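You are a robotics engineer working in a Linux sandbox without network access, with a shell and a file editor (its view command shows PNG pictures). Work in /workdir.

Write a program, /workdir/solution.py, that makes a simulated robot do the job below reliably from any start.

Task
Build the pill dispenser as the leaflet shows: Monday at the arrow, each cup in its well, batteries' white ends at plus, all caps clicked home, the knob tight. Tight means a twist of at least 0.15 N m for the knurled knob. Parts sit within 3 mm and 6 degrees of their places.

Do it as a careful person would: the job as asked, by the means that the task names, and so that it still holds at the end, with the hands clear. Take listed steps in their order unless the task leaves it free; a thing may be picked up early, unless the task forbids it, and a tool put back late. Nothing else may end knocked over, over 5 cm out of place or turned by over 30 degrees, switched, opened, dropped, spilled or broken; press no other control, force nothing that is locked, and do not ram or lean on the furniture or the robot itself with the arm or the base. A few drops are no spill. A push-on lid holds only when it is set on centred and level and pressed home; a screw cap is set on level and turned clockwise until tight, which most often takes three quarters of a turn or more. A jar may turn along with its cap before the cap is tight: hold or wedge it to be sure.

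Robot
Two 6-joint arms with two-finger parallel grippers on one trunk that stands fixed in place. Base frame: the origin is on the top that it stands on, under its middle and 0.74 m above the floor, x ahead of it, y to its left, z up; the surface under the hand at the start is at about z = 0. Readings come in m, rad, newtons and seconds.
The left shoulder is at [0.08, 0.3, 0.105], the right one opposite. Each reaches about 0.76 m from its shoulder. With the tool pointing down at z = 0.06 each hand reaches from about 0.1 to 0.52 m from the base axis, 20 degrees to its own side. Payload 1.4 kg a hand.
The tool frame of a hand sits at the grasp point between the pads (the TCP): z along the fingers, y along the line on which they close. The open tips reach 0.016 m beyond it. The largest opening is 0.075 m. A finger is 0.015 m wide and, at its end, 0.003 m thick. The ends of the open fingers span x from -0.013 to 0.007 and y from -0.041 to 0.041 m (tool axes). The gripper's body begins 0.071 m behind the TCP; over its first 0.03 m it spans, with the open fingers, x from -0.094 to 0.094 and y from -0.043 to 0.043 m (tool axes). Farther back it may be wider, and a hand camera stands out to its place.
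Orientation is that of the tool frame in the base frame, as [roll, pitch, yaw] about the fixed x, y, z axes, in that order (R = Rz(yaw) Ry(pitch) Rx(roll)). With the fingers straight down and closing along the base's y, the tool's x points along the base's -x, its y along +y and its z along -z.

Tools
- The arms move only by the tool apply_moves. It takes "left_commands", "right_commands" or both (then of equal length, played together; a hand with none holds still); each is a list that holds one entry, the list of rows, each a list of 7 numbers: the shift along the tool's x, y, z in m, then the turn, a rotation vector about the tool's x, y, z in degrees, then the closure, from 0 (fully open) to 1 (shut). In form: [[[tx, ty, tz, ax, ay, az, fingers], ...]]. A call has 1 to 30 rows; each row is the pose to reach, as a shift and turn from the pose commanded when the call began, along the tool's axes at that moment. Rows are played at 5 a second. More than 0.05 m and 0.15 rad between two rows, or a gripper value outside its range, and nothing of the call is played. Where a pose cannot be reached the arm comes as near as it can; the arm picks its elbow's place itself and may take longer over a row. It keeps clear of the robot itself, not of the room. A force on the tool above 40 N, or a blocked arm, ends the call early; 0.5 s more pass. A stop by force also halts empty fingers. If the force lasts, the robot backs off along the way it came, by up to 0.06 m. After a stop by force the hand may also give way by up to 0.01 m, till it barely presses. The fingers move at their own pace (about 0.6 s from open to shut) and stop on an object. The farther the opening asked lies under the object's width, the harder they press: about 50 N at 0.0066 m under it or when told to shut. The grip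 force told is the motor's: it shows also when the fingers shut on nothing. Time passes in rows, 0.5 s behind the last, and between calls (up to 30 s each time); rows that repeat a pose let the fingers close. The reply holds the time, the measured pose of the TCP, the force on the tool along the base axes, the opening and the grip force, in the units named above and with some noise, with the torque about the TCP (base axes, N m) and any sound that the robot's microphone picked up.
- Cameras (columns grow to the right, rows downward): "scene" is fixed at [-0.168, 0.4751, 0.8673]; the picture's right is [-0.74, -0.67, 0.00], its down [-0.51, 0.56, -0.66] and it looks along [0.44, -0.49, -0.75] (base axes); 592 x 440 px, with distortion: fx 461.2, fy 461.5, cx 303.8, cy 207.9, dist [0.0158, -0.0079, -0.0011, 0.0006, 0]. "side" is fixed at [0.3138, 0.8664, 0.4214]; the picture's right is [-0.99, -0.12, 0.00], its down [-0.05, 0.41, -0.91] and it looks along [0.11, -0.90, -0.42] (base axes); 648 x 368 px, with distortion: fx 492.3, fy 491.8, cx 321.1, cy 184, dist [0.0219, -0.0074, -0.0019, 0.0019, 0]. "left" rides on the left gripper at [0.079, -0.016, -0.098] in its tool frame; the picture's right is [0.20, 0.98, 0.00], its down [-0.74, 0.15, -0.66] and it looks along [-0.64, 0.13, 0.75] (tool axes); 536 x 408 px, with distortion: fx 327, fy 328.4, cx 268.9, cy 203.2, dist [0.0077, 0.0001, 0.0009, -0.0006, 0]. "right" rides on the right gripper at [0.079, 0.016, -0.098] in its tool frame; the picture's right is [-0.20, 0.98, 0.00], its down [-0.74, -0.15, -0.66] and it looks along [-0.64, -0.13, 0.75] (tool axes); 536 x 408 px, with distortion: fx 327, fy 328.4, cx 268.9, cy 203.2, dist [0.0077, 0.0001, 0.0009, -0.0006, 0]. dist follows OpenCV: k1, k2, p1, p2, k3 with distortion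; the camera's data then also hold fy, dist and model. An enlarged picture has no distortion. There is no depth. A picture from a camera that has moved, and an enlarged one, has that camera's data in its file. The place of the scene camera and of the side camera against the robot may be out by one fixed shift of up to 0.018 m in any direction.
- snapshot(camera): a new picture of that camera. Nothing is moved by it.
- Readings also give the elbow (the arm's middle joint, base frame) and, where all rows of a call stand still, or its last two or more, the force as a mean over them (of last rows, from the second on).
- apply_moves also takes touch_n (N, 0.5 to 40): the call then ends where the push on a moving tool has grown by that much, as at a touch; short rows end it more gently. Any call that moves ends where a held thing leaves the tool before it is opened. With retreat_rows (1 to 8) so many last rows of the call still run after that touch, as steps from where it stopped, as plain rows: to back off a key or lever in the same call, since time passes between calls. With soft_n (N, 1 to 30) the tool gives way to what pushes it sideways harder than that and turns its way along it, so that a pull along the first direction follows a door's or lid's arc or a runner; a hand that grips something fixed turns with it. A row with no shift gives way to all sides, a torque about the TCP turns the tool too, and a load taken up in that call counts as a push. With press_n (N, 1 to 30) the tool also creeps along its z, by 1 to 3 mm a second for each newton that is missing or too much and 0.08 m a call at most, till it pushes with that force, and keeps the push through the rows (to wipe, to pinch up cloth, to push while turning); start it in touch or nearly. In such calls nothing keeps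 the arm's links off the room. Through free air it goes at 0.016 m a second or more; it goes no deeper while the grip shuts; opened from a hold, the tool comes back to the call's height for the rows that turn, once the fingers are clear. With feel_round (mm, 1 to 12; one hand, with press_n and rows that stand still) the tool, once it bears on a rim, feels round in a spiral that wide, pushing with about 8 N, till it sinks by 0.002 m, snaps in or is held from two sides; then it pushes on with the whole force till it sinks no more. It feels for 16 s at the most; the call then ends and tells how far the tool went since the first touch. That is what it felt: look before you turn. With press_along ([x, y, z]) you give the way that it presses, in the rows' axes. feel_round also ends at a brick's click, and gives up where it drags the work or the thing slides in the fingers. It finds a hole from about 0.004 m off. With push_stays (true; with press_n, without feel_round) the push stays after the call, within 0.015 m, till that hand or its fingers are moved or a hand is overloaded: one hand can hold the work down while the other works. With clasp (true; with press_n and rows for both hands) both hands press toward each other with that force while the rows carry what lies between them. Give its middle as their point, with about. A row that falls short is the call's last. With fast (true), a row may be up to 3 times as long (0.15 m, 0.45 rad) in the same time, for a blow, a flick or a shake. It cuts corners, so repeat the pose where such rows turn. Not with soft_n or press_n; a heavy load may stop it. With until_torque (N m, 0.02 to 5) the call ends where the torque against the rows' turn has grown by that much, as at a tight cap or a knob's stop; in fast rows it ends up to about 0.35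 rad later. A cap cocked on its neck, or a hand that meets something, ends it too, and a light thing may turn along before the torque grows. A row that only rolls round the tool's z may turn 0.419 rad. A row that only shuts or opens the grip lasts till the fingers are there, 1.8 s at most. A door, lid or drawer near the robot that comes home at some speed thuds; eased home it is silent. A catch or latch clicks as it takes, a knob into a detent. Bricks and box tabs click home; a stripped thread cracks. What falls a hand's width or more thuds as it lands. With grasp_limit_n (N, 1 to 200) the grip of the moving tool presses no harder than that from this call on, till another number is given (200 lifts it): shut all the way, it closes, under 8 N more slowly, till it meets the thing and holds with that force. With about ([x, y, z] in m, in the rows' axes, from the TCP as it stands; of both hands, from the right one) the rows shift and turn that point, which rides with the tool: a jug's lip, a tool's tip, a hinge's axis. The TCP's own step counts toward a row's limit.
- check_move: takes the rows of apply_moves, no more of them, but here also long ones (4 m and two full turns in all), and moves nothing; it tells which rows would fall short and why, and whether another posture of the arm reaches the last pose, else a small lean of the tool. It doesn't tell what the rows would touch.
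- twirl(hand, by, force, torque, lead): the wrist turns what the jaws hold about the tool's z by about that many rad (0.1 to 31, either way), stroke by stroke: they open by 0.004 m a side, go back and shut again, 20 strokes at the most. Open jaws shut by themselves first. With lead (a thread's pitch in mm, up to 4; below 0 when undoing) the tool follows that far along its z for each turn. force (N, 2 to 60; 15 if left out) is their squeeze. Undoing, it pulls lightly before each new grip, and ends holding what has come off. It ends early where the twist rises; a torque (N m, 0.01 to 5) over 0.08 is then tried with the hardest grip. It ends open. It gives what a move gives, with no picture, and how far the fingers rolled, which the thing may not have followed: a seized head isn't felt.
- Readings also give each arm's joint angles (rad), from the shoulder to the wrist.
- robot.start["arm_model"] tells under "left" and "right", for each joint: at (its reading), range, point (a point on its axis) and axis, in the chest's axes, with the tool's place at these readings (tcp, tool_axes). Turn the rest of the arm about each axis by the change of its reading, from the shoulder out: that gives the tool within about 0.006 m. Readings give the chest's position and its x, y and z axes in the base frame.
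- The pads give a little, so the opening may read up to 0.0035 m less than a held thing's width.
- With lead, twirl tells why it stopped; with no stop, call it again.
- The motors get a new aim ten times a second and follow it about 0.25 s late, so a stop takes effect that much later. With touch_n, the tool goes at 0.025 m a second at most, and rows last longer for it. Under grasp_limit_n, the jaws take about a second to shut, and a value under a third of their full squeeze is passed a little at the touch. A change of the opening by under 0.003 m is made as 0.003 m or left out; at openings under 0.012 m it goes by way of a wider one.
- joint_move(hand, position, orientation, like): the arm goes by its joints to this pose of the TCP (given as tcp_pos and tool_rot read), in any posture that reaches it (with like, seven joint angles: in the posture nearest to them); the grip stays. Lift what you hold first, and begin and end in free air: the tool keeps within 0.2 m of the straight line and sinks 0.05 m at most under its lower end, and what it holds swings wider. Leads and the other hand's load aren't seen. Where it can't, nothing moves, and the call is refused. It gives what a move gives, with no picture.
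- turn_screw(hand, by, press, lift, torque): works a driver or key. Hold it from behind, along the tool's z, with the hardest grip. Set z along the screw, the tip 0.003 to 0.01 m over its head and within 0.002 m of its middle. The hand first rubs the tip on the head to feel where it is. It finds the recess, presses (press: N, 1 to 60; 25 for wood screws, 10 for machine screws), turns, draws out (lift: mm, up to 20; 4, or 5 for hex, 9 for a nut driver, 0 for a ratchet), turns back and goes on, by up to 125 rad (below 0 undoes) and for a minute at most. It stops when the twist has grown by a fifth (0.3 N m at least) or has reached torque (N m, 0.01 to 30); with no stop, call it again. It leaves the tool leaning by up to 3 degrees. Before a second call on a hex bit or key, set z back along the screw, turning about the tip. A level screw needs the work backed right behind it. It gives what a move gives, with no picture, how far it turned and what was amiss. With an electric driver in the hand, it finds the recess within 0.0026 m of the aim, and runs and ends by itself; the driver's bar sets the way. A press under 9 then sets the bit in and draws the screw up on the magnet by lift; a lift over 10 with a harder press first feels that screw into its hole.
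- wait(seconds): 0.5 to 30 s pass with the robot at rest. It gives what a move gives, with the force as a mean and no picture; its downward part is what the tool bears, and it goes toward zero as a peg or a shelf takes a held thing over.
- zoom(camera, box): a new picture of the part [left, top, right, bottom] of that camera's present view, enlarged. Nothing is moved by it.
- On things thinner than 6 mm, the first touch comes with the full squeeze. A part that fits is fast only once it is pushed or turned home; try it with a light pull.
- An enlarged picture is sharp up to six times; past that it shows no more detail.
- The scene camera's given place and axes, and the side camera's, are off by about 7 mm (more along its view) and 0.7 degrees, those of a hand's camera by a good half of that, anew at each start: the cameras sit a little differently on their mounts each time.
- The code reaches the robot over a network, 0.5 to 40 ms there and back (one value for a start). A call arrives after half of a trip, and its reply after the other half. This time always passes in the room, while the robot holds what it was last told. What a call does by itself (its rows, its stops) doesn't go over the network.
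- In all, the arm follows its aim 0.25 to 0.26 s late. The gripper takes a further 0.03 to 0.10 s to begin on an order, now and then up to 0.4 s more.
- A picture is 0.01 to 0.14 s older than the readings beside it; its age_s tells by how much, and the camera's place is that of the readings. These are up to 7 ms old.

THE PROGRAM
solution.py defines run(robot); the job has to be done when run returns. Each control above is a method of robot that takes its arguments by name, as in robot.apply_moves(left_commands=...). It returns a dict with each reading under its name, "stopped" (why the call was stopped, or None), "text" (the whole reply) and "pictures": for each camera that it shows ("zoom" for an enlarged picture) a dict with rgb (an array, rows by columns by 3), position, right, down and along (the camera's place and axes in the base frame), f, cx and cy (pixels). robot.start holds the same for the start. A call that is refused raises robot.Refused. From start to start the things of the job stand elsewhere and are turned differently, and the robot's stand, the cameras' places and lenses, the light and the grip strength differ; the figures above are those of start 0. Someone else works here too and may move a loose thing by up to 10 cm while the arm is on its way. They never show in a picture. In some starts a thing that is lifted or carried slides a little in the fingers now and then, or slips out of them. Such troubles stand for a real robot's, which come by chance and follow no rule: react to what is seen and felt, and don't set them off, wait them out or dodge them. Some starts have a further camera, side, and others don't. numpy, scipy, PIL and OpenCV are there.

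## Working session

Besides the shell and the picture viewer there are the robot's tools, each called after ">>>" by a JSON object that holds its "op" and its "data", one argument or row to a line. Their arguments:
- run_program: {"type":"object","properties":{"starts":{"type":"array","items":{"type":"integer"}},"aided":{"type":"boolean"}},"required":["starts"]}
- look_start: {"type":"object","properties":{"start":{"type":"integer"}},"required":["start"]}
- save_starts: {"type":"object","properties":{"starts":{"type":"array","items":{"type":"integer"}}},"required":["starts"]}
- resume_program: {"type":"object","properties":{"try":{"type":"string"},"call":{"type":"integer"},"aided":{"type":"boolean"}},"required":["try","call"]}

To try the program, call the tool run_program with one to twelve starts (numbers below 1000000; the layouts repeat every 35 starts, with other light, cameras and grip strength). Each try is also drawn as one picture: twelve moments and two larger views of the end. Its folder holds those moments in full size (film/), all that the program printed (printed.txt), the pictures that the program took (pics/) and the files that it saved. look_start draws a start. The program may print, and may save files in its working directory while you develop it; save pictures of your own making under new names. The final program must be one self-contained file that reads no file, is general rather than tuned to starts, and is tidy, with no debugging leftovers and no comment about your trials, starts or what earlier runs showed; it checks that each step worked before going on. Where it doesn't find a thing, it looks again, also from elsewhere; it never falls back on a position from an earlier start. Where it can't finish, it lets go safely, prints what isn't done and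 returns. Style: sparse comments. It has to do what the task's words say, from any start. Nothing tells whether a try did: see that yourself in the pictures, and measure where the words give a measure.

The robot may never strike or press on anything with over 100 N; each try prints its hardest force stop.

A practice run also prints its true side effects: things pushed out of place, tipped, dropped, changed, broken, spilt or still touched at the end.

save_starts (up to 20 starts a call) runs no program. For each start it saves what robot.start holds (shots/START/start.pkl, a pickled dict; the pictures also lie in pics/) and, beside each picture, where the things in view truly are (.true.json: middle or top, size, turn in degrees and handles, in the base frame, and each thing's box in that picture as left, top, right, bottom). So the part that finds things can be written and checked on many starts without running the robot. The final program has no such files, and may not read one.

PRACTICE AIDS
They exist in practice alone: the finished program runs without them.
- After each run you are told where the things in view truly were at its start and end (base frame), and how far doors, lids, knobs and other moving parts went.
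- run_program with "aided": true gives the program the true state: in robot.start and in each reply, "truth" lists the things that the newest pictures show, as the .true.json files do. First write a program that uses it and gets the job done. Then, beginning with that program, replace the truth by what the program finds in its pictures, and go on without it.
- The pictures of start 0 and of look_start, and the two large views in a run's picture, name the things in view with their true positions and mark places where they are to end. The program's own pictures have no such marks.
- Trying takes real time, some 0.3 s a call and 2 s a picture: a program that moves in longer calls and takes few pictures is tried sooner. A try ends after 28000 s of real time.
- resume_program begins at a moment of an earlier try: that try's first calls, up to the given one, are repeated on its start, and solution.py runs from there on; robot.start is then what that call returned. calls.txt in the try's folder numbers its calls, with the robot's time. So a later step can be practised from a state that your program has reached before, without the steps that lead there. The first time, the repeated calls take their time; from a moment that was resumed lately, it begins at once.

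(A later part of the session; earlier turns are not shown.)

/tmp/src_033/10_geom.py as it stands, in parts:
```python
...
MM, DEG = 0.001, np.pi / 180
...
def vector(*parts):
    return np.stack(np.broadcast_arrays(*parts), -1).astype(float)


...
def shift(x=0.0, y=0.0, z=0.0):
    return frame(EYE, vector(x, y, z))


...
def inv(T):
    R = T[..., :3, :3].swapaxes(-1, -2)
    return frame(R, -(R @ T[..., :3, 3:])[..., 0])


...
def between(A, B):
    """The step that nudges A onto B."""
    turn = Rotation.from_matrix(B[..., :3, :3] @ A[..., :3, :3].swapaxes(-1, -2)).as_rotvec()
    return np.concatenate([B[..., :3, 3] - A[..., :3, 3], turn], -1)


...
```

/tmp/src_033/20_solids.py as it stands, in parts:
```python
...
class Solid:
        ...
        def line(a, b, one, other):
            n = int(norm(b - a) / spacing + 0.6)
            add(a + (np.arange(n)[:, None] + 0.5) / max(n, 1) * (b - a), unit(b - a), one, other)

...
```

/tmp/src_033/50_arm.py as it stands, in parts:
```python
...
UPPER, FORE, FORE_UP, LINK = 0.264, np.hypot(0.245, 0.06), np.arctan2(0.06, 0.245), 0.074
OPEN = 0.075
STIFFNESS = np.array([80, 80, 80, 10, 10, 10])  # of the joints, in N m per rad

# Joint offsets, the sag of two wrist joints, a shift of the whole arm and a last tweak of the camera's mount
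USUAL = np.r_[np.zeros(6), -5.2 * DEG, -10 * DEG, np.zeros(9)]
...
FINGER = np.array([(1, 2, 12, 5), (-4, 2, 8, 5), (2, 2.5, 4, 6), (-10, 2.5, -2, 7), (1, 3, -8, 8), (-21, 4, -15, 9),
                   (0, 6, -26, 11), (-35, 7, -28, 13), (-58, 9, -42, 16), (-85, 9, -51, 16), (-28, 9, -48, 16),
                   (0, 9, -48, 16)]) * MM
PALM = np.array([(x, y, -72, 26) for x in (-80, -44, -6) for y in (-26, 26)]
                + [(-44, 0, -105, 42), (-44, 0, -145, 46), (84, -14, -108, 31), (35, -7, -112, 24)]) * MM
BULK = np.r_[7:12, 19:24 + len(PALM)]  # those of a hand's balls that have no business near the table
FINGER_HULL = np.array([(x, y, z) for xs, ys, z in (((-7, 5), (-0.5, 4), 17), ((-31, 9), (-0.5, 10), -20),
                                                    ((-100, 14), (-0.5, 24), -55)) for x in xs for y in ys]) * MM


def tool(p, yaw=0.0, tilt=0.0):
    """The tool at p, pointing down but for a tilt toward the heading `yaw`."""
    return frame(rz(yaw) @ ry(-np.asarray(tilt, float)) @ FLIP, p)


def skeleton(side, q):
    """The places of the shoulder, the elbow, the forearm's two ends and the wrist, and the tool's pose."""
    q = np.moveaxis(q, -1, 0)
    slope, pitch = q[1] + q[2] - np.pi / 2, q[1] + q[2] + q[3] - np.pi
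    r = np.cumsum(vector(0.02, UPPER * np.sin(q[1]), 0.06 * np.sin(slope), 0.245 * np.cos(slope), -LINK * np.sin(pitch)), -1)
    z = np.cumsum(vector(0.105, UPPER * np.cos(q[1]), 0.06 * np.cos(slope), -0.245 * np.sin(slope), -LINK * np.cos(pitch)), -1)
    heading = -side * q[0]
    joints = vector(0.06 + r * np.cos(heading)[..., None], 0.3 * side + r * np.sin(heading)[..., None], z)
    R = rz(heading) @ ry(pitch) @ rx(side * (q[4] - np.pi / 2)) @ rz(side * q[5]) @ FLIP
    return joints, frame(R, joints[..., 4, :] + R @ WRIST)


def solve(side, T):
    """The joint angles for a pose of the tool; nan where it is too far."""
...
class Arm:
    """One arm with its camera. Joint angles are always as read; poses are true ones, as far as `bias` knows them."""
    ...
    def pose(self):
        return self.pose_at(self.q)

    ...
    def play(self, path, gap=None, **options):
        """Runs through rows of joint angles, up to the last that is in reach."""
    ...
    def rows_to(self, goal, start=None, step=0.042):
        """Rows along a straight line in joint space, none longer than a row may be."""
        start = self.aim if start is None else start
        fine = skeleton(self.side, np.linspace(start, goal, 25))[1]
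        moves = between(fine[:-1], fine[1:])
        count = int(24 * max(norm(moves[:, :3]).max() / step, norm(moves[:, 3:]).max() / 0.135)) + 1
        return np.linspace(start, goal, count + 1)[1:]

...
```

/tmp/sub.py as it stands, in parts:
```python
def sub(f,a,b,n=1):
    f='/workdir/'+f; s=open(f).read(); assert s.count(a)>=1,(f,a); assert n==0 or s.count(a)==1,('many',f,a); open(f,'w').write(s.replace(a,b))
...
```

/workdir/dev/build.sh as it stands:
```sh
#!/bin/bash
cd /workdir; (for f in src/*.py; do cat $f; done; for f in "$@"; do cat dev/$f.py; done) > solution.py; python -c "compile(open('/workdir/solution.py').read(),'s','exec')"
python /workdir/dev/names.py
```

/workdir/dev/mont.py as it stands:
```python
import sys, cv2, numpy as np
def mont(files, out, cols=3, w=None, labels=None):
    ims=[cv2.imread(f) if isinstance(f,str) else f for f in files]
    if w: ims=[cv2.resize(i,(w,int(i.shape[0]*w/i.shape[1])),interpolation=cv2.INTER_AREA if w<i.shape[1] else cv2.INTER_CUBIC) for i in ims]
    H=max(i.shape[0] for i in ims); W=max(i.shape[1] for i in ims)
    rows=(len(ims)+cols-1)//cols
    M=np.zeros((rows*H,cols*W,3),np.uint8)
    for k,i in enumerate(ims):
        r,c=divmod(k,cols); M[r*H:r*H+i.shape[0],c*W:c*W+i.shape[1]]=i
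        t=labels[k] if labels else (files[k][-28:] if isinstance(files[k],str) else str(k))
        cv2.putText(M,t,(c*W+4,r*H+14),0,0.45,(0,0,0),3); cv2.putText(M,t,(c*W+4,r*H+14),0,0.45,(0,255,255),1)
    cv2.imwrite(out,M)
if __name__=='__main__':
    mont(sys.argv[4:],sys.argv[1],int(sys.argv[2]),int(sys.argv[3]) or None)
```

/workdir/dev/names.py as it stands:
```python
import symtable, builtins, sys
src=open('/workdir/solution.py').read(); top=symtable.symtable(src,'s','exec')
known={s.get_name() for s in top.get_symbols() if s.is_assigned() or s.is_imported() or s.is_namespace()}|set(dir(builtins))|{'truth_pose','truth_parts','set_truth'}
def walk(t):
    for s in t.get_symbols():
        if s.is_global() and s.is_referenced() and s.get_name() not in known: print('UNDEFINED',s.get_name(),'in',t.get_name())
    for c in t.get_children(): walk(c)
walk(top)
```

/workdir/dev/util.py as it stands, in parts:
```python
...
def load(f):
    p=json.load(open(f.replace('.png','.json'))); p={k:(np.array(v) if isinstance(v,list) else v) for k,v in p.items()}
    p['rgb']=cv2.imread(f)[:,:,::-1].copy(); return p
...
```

```bash
cd /workdir && export OMP_NUM_THREADS=1 OPENBLAS_NUM_THREADS=1 && cat > /tmp/j3.py <<'E'
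exec(open('/workdir/dev/lib.py').read())
np.set_printoptions(precision=1,suppress=True,linewidth=200)
from PIL import Image, ImageDraw
F=np.array([3.5,6.2,7.2,5.7,5.2,4.5])*1e-3
im=np.full((1200,1500,3),255,np.uint8)
for row,s in enumerate((55,60,49,43)):
  D=pickle.load(open(f'/workdir/runs/034_start{s}/joints.pkl','rb'))
  k=0; side=1-2*k
  big=[d for d in D if d[0]==k]
  sg=np.array([np.sign(d[5]-d[3]) for d in big])
  for i,d in enumerate(big):
      if d[2]=='still': sg[i]=sg[i-1]
  aim=np.array([d[5] for d in big]); q=np.array([d[6] for d in big])
  e=between(skeleton(side,aim)[1],skeleton(side,q+sg*F)[1])*1e3
  for j in range(6):
      y0=row*300+(75 if j<3 else 225); col=[(0,0,255),(0,160,0),(255,0,0)][j%3]
      cv2.line(im,(0,y0),(1500,y0),(200,200,200))
      pts=np.c_[np.arange(len(e))*8.4+10,y0-e[:,j]*(15 if j<3 else 5)].astype(np.int32); cv2.polylines(im,[pts],False,col,1,cv2.LINE_AA)
  for n in range(23): cv2.line(im,(int(n*8*8.4+6),row*300),(int(n*8*8.4+6),row*300+300),(220,220,220))
  print(s,e.std(0),np.diff(e,axis=0).std(0))
cv2.imwrite('/workdir/v/a.png',im)
E
python /tmp/j3.py
```

```text
55 [0.9 1.  1.2 2.5 3.9 2.7] [1.  0.8 1.1 2.7 4.6 3.6]
60 [1.  0.9 1.2 2.4 3.8 2.6] [0.9 0.8 1.1 2.8 4.3 3.4]
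49 [0.8 0.6 0.8 2.7 3.7 2.3] [0.8 0.5 0.9 3.1 4.4 3. ]
43 [0.7 0.5 0.8 2.4 4.2 2.4] [0.7 0.6 0.8 2.9 4.7 3.5]
```

View /workdir/v/a.png

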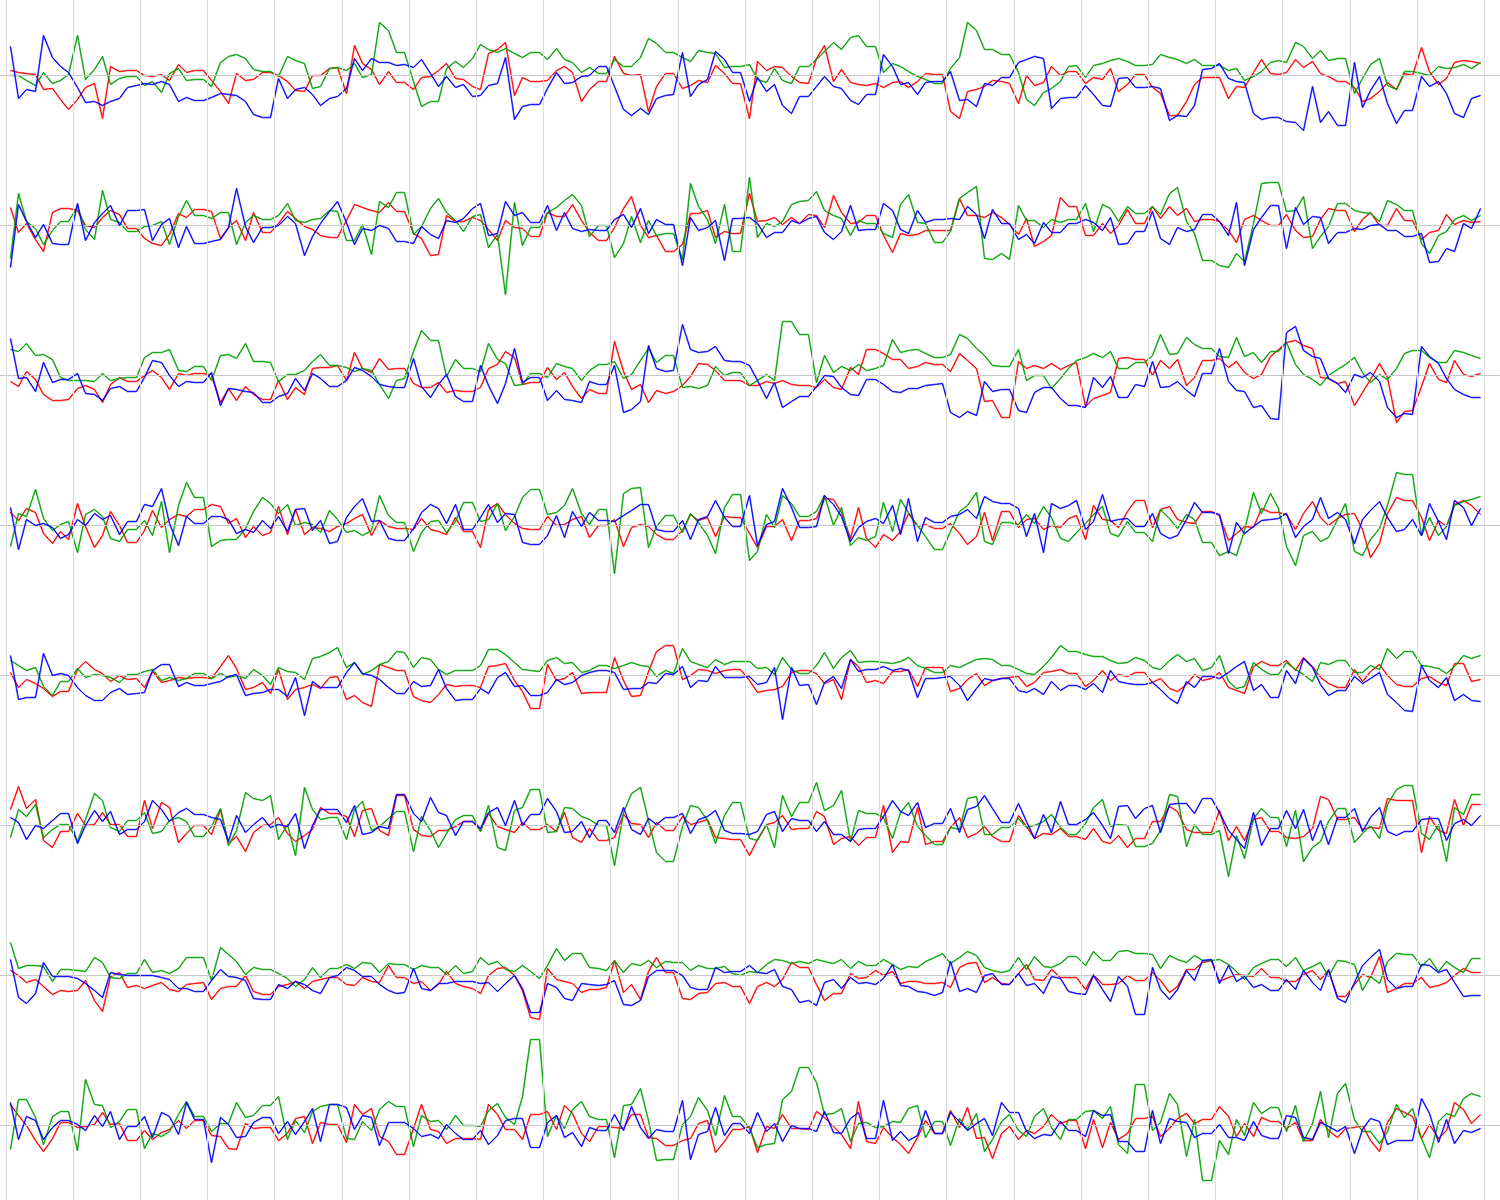

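```bash
cd /workdir && cat > dev/jointexp2.py <<'E'

import pickle
np.set_printoptions(precision=1, suppress=True, linewidth=200)
F = np.array([3.5, 6.2, 7.2, 5.7, 5.2, 4.5]) * 1e-3
def run(robot):
    rng = np.random.default_rng(1)
    arms = [Arm(robot, 'left'), Arm(robot, 'right')]
    def delta(arm, T0):
        rows = []
        q = solve(arm.side, tool(arm.foot + [0.27, 0, 0.17], 0, 10 * DEG)); arm.play(arm.rows_to(q))
        for n in range(14):
            before = arm.aim; s = np.sign(q - before + 1e-9) if n else rng.choice([-1, 1], 6)
            arm.play(arm.rows_to(q + s * rng.uniform(0.03, 0.08, 6)))
            true = skeleton(arm.side, arm.q + F * s)[1]
            rows.append(between(T0, true @ inv(arm.command) @ T0))
        return np.mean(rows, 0) * 1e3
    L, R = arms
    rest = solve(1, tool(L.foot + [0.25 * np.cos(1.0), 0.25 * np.sin(1.0), 0.17], 1.0, 15 * DEG)); T0 = skeleton(1, rest)[1]
    print('left before', delta(L, T0))
    L.play(L.rows_to(rest)); print('left lag at rest', between(L.command, L.reading) * 1e3)
    T1 = tool(R.foot + [0.16, 0, 0.04], 0, 0); print('right before', delta(R, T1))
    R.play(R.rows_to(solve(-1, T1)), gap=0.0)
    R.play(R.rows_to(solve(-1, shift(z=-0.05) @ T1), step=0.005), touch_n=3); print('stopped', R.stopped)
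    T1 = R.reading; R.play(R.rows_to(solve(-1, shift(z=0.12) @ T1)))
    print('left after', delta(L, T0)); print('right after', delta(R, T1))
E
dev/build.sh jointexp2
```

```text
(no output)
```

>>> {"op": "run_program", "data": {
  "starts": [60,43,37],
  "aided": true
}}

```text
start 60: the program ran to its end; ended at 74 s after 128 calls; force stops 0; side effects: none; picture: runs/035_start60/film.png
truly, at the start (base frame, m): dispenser base middle [0.36, 0.12, 0.05], turned -90.0 degrees; monday dose cup middle [0.32, -0.052, 0.016], turned 12.0 degrees; tuesday dose cup middle [0.279, -0.128, 0.016], turned -127.0 degrees; wednesday dose cup middle [0.232, -0.204, 0.016], turned 94.0 degrees; friday dose cup middle [0.117, -0.013, 0.016], turned -99.0 degrees; saturday dose cup middle [0.355, -0.198, 0.016], turned -59.0 degrees; sunday dose cup middle [0.347, -0.001, 0.016], turned -6.0 degrees; cup wheel middle [0.393, 0.343, 0.015], turned -52.0 degrees; dispenser cover middle [0.527, -0.224, 0.029], turned 22.0 degrees; cover washer middle [0.472, -0.027, 0.013], turned -77.0 degrees; dispenser battery middle [0.124, 0.099, 0.007], turned 163.0 degrees; dispenser battery middle [0.136, 0.15, 0.007], turned 166.0 degrees; battery hatch middle [0.169, 0.269, 0.011], turned -67.0 degrees; alarm lens middle [0.133, 0.39, 0.012], turned -127.0 degrees; window lid middle [0.441, 0.562, 0.012], turned -34.0 degrees; knurled knob middle [0.546, 0.441, 0.01], turned 30.0 degrees
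truly, at the end (base frame, m): dispenser base middle [0.36, 0.12, 0.05], turned -90.0 degrees; monday dose cup middle [0.32, -0.052, 0.016], turned 12.0 degrees; tuesday dose cup middle [0.279, -0.128, 0.016], turned -127.0 degrees; wednesday dose cup middle [0.232, -0.204, 0.016], turned 94.0 degrees; thursday dose cup middle [0.404, -0.012, 0.016], turned 157.0 degrees; friday dose cup middle [0.117, -0.013, 0.016], turned -99.0 degrees; saturday dose cup middle [0.355, -0.198, 0.016], turned -59.0 degrees; sunday dose cup middle [0.347, -0.001, 0.016], turned -6.0 degrees; cup wheel middle [0.393, 0.343, 0.015], turned -52.0 degrees; dispenser cover middle [0.527, -0.224, 0.029], turned 22.0 degrees; cover washer middle [0.472, -0.027, 0.013], turned -77.0 degrees; dispenser battery middle [0.124, 0.099, 0.007], turned 163.0 degrees; dispenser battery middle [0.136, 0.15, 0.007], turned 166.0 degrees; battery hatch middle [0.169, 0.269, 0.011], turned -67.0 degrees; alarm lens middle [0.133, 0.39, 0.012], turned -127.0 degrees; window lid middle [0.441, 0.562, 0.012], turned -34.0 degrees
left before [-0.7  0.  -0.6 -0.2  0.8  1. ]
left lag at rest [ 4.   2.9  3.3  3.6  5.2 -3.7]
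right before [-1.6 -0.9 -0.2 -0.2  1.1 -1. ]
stopped False
left after [ 0.4 -0.7  0.2  1.1 -1.3  0.8]
right after [-0.6 -0.4  2.6  1.   0.7 -1. ]

start 43: the program ran to its end; ended at 71 s after 128 calls; force stops 0; side effects: none; picture: runs/035_start43/film.png
truly, at the start (base frame, m): dispenser base middle [0.36, 0.12, 0.05], turned -90.0 degrees; monday dose cup middle [0.251, -0.086, 0.016], turned -9.0 degrees; tuesday dose cup middle [0.303, -0.072, 0.016], turned 85.0 degrees; wednesday dose cup middle [0.347, -0.226, 0.016], turned -122.0 degrees; thursday dose cup middle [0.408, -0.096, 0.016], turned 44.0 degrees; friday dose cup middle [0.144, -0.082, 0.016], turned -164.0 degrees; saturday dose cup middle [0.29, -0.166, 0.016], turned 48.0 degrees; sunday dose cup middle [0.364, -0.005, 0.016], turned -84.0 degrees; cup wheel middle [0.399, 0.342, 0.015], turned -50.0 degrees; dispenser cover middle [0.506, -0.253, 0.029], turned -23.0 degrees; dispenser battery middle [0.29, 0.527, 0.007], turned 65.0 degrees; dispenser battery middle [0.142, 0.042, 0.007], turned 173.0 degrees; battery hatch middle [0.21, 0.353, 0.011], turned -30.0 degrees; alarm lens middle [0.13, 0.483, 0.012], turned -79.0 degrees; window lid middle [0.136, 0.152, 0.012], turned 43.0 degrees; knurled knob middle [0.394, 0.547, 0.01], turned -124.0 degrees
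truly, at the end (base frame, m): dispenser base middle [0.36, 0.12, 0.05], turned -90.0 degrees; monday dose cup middle [0.251, -0.086, 0.016], turned -9.0 degrees; tuesday dose cup middle [0.303, -0.072, 0.016], turned 85.0 degrees; wednesday dose cup middle [0.347, -0.226, 0.016], turned -122.0 degrees; thursday dose cup middle [0.408, -0.096, 0.016], turned 44.0 degrees; friday dose cup middle [0.144, -0.082, 0.016], turned -164.0 degrees; saturday dose cup middle [0.29, -0.166, 0.016], turned 48.0 degrees; sunday dose cup middle [0.364, -0.005, 0.016], turned -84.0 degrees; cup wheel middle [0.399, 0.342, 0.015], turned -50.0 degrees; dispenser cover middle [0.506, -0.253, 0.029], turned -23.0 degrees; dispenser battery middle [0.29, 0.527, 0.007], turned 65.0 degrees; dispenser battery middle [0.142, 0.042, 0.007], turned 173.0 degrees; battery hatch middle [0.21, 0.353, 0.011], turned -30.0 degrees; alarm lens middle [0.13, 0.483, 0.012], turned -79.0 degrees; window lid middle [0.136, 0.152, 0.012], turned 43.0 degrees; knurled knob middle [0.394, 0.547, 0.01], turned -124.0 degrees
left before [-0.6  0.2 -0.3 -2.2  1.1  0. ]
left lag at rest [ 0.3  2.1 -0.7 -0.3  6.6 -2. ]
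right before [-0.7 -0.4 -0.1 -0.5  2.1 -0.8]
stopped False
left after [-0.4 -0.1 -0.2 -0.8 -0.1 -0.3]
right after [-0.6 -0.1  0.4  0.4  2.2  0.7]

start 37: the program ran to its end; ended at 69 s after 128 calls; force stops 0; side effects: none; picture: runs/035_start37/film.png
truly, at the start (base frame, m): dispenser base middle [0.362, 0.113, 0.05], turned -90.0 degrees; monday dose cup middle [0.362, -0.109, 0.016], turned -101.0 degrees; tuesday dose cup middle [0.191, -0.054, 0.016], turned -100.0 degrees; wednesday dose cup middle [0.232, -0.192, 0.016], turned 167.0 degrees; thursday dose cup middle [0.298, -0.089, 0.016], turned -97.0 degrees; friday dose cup middle [0.296, -0.179, 0.016], turned -127.0 degrees; saturday dose cup middle [0.24, -0.292, 0.016], turned -161.0 degrees; sunday dose cup middle [0.273, -0.015, 0.016], turned 24.0 degrees; cup wheel middle [0.405, 0.365, 0.015], turned -43.0 degrees; dispenser cover middle [0.512, -0.248, 0.029], turned 15.0 degrees; cover washer middle [0.426, -0.051, 0.013], turned -79.0 degrees; dispenser battery middle [0.125, 0.053, 0.007], turned -27.0 degrees; dispenser battery middle [0.132, -0.075, 0.007], turned 43.0 degrees; battery hatch middle [0.157, 0.159, 0.011], turned -123.0 degrees; alarm lens middle [0.09, 0.452, 0.012], turned -77.0 degrees; window lid middle [0.238, 0.314, 0.012], turned 14.0 degrees
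truly, at the end (base frame, m): dispenser base middle [0.362, 0.113, 0.05], turned -90.0 degrees; monday dose cup middle [0.362, -0.109, 0.016], turned -101.0 degrees; tuesday dose cup middle [0.191, -0.054, 0.016], turned -100.0 degrees; wednesday dose cup middle [0.232, -0.192, 0.016], turned 167.0 degrees; thursday dose cup middle [0.298, -0.089, 0.016], turned -97.0 degrees; friday dose cup middle [0.296, -0.179, 0.016], turned -127.0 degrees; saturday dose cup middle [0.24, -0.292, 0.016], turned -161.0 degrees; sunday dose cup middle [0.273, -0.015, 0.016], turned 24.0 degrees; cup wheel middle [0.405, 0.365, 0.015], turned -43.0 degrees; dispenser cover middle [0.512, -0.248, 0.029], turned 15.0 degrees; cover washer middle [0.426, -0.051, 0.013], turned -79.0 degrees; dispenser battery middle [0.125, 0.053, 0.007], turned -27.0 degrees; dispenser battery middle [0.132, -0.075, 0.007], turned 43.0 degrees; battery hatch middle [0.157, 0.159, 0.011], turned -123.0 degrees; alarm lens middle [0.09, 0.452, 0.012], turned -77.0 degrees; window lid middle [0.238, 0.314, 0.012], turned 14.0 degrees
left before [-0.6 -0.5 -0.1 -2.6  1.4  0.2]
left lag at rest [0.4 0.9 2.  3.7 1.7 4.5]
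right before [-0.6  0.6  0.1 -0.1  1.2 -2.7]
stopped True
left after [-0.4  0.1  2.   1.5  2.6  5.3]
right after [ 0.7 -0.4 -1.3 -1.5 -2.3 -0.5]
```

```bash
cd /workdir && export OMP_NUM_THREADS=1 OPENBLAS_NUM_THREADS=1 && cat > /tmp/e.py <<'E'
exec(open('/workdir/dev/sub.py').read())
f='src/50_arm.py'
sub(f,'''STIFFNESS = np.array([80, 80, 80, 10, 10, 10])  # of the joints, in N m per rad
''','''STIFFNESS = np.array([80, 80, 80, 10, 10, 10])  # of the joints, in N m per rad
FRICTION = np.array([3.5, 7, 7, 5.5, 5, 4.5]) * 0.001  # how far they usually trail their aim
''')
sub(f,'''BULK = np.r_[7:12, 19:24 + len(PALM)]  # those of a hand's balls that have no business near the table
''','''BULK = np.r_[7:12, 19:24 + len(PALM)]  # those of a hand's balls that have no business near the table
HAND = 2 * len(FINGER) + len(PALM)
# Balls round the arm: how far along its skeleton, and radius
LIMBS = np.array([(0.4, 42), (0.7, 42), (1, 56), (2, 50), (2.25, 42), (2.5, 40), (2.75, 42), (3, 52), (4, 56), (5, 46)])
''')
sub(f,'''    """The places of the shoulder, the elbow, the forearm's two ends and the wrist, and the tool's pose."""''',
 '''    """The places of the shoulder, the elbow, the forearm's two ends, the wrist and its motor, and the tool's pose."""''')
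sub(f,'''    r = np.cumsum(vector(0.02, UPPER * np.sin(q[1]), 0.06 * np.sin(slope), 0.245 * np.cos(slope), -LINK * np.sin(pitch)), -1)
    z = np.cumsum(vector(0.105, UPPER * np.cos(q[1]), 0.06 * np.cos(slope), -0.245 * np.sin(slope), -LINK * np.cos(pitch)), -1)
''','''    leans = vector(q[1], slope, slope + np.pi / 2, pitch + np.pi, pitch + np.pi / 2)
    r, z = (start + np.cumsum(LENGTHS * share(leans), -1) for start, share in ((0.02, np.sin), (0.105, np.cos)))
''')
E
sed -n 1,60p src/10_geom.py; cat dev/sub.py; grep -n "skeleton\|\-9\|\-7" src/*.py dev/fake.py dev/hooks.py dev/trace.py dev/inject.py | grep -v "^src/30" | cut -c1-190
```

```text
"""Builds the weekly pill dispenser in the order of its leaflet.

Every part has a small solid model. The hand cameras fit these models to the edges in their pictures, so that a held
part is steered against its seat as one camera sees both, whatever the error of the arm's own readings.
"""
import copy
import itertools
import re
from functools import partial

import cv2
import numpy as np
from scipy.optimize import least_squares, linear_sum_assignment
from scipy.sparse.csgraph import shortest_path
from scipy.spatial import ConvexHull
from scipy.spatial.transform import Rotation

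MM, DEG = 0.001, np.pi / 180
EYE = np.eye(3)
UP = np.array([0.0, 0.0, 1.0])


class Trouble(Exception):
    """A step did not go as meant."""


class NoWay(Trouble):
    """The arm can't get there."""


class Missing(Trouble):
    """A search has found nothing."""


class Lost(Trouble):
    """A part is not where it was."""

    def __init__(self, part):
        super().__init__(f'the {part.name} is not where it was')
        self.part = part


# ---------------------------------------------------------------- geometry (on single poses or stacks of them)

def about_axis(axis, angle):
    R, i, j = np.zeros(np.shape(angle) + (3, 3)), (axis + 1) % 3, (axis + 2) % 3
    R[..., axis, axis] = 1
    R[..., i, i] = R[..., j, j] = np.cos(angle)
    R[..., j, i], R[..., i, j] = np.sin(angle), -np.sin(angle)
    return R


rx, ry, rz = (partial(about_axis, axis) for axis in range(3))


def vector(*parts):
    return np.stack(np.broadcast_arrays(*parts), -1).astype(float)


def frame(R=EYE, p=(0, 0, 0)):
def sub(f,a,b,n=1):
    f='/workdir/'+f; s=open(f).read(); assert s.count(a)>=1,(f,a); assert n==0 or s.count(a)==1,('many',f,a); open(f,'w').write(s.replace(a,b))
def span(f,a,b,new):
    f='/workdir/'+f; s=open(f).read(); i=s.index(a); j=s.index(b,i) if b else len(s); open(f,'w').write(s[:i]+new+s[j:])
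src/40_vision.py:52:        hull = cv2.convexHull(np.clip(self.pixel(points), -9000, 9000).round().astype(np.int32))
src/40_vision.py:148:        return ((weight * off).sum(1) / (total + 1e-9), np.minimum(total, 1),
src/40_vision.py:237:    like, ring = likeness(view, grid, colour) * seen, np.hypot(*np.mgrid[-7:8, -7:8])
src/50_arm.py:19:PALM = np.array([(x, y, -72, 26) for x in (-80, -44, -6) for y in (-26, 26)]
src/50_arm.py:20:                + [(-44, 0, -105, 42), (-44, 0, -145, 46), (84, -14, -108, 31), (35, -7, -112, 24)]) * MM
src/50_arm.py:22:FINGER_HULL = np.array([(x, y, z) for xs, ys, z in (((-7, 5), (-0.5, 4), 17), ((-31, 9), (-0.5, 10), -20),
src/50_arm.py:31:def skeleton(side, q):
src/50_arm.py:81:        joints, T = skeleton(self.side, q)
src/50_arm.py:91:        return shift(*bias[8:11]) @ skeleton(self.side, q + self.bend(q, bias))[1]
src/50_arm.py:132:        joints, T = skeleton(self.side, q + self.bend(q, self.bias))
src/50_arm.py:141:        steps = between(np.eye(4), inv(self.command) @ skeleton(self.side, path)[1])
src/50_arm.py:165:            self.command = self.reading if self.stopped else skeleton(self.side, batch[-1])[1]
src/50_arm.py:180:        fine = skeleton(self.side, np.linspace(start, goal, 25))[1]
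src/50_arm.py:207:        height = lambda q: apply(skeleton(self.side, q)[1], PINCH)[..., 2]
src/50_arm.py:239:        view.hide(apply(self.pose, np.array(list(itertools.product((-95, 8), (-70, 70), (-54, -75)))) * MM), 1.2 * MM)
src/60_plan.py:87:        least[..., -9] = 1
src/60_plan.py:94:        own = norm(centres[..., :-9, None, :] - centres[..., None, -9:-7, :]).min(-1) - radii[:-9] - 0.03
src/60_plan.py:124:            q = q[(arm.room(q) > 0.04) & (skeleton(arm.side, q)[1][:, 2, 2] < -0.5)]
src/60_plan.py:206:            near = (distance_to(BERTH, centres, 0.08) - radii)[..., :-9].min((0, 2))
dev/fake.py:12:    arm.q=np.array(path[-1]); arm.command=arm.reading=skeleton(arm.side,arm.q)[1]; arm.cut_short=arm.stopped='until_torque' in o
dev/fake.py:17:PF={'px': 21.0, 'py': 95.4, 'ph': 37.2, 'pm': 20.9, 'r1': 31.5, 'h1': 97.9, 'm1': 12.1, 'sr': 41.9, 'sz': 109.3, 'sl': 0.01, 'sm': 30.7, 'um': 38.2, 'tr': 72.2, 'th': 82.4, 'tgrep: warning: stray \ before -
grep: warning: stray \ before -
```

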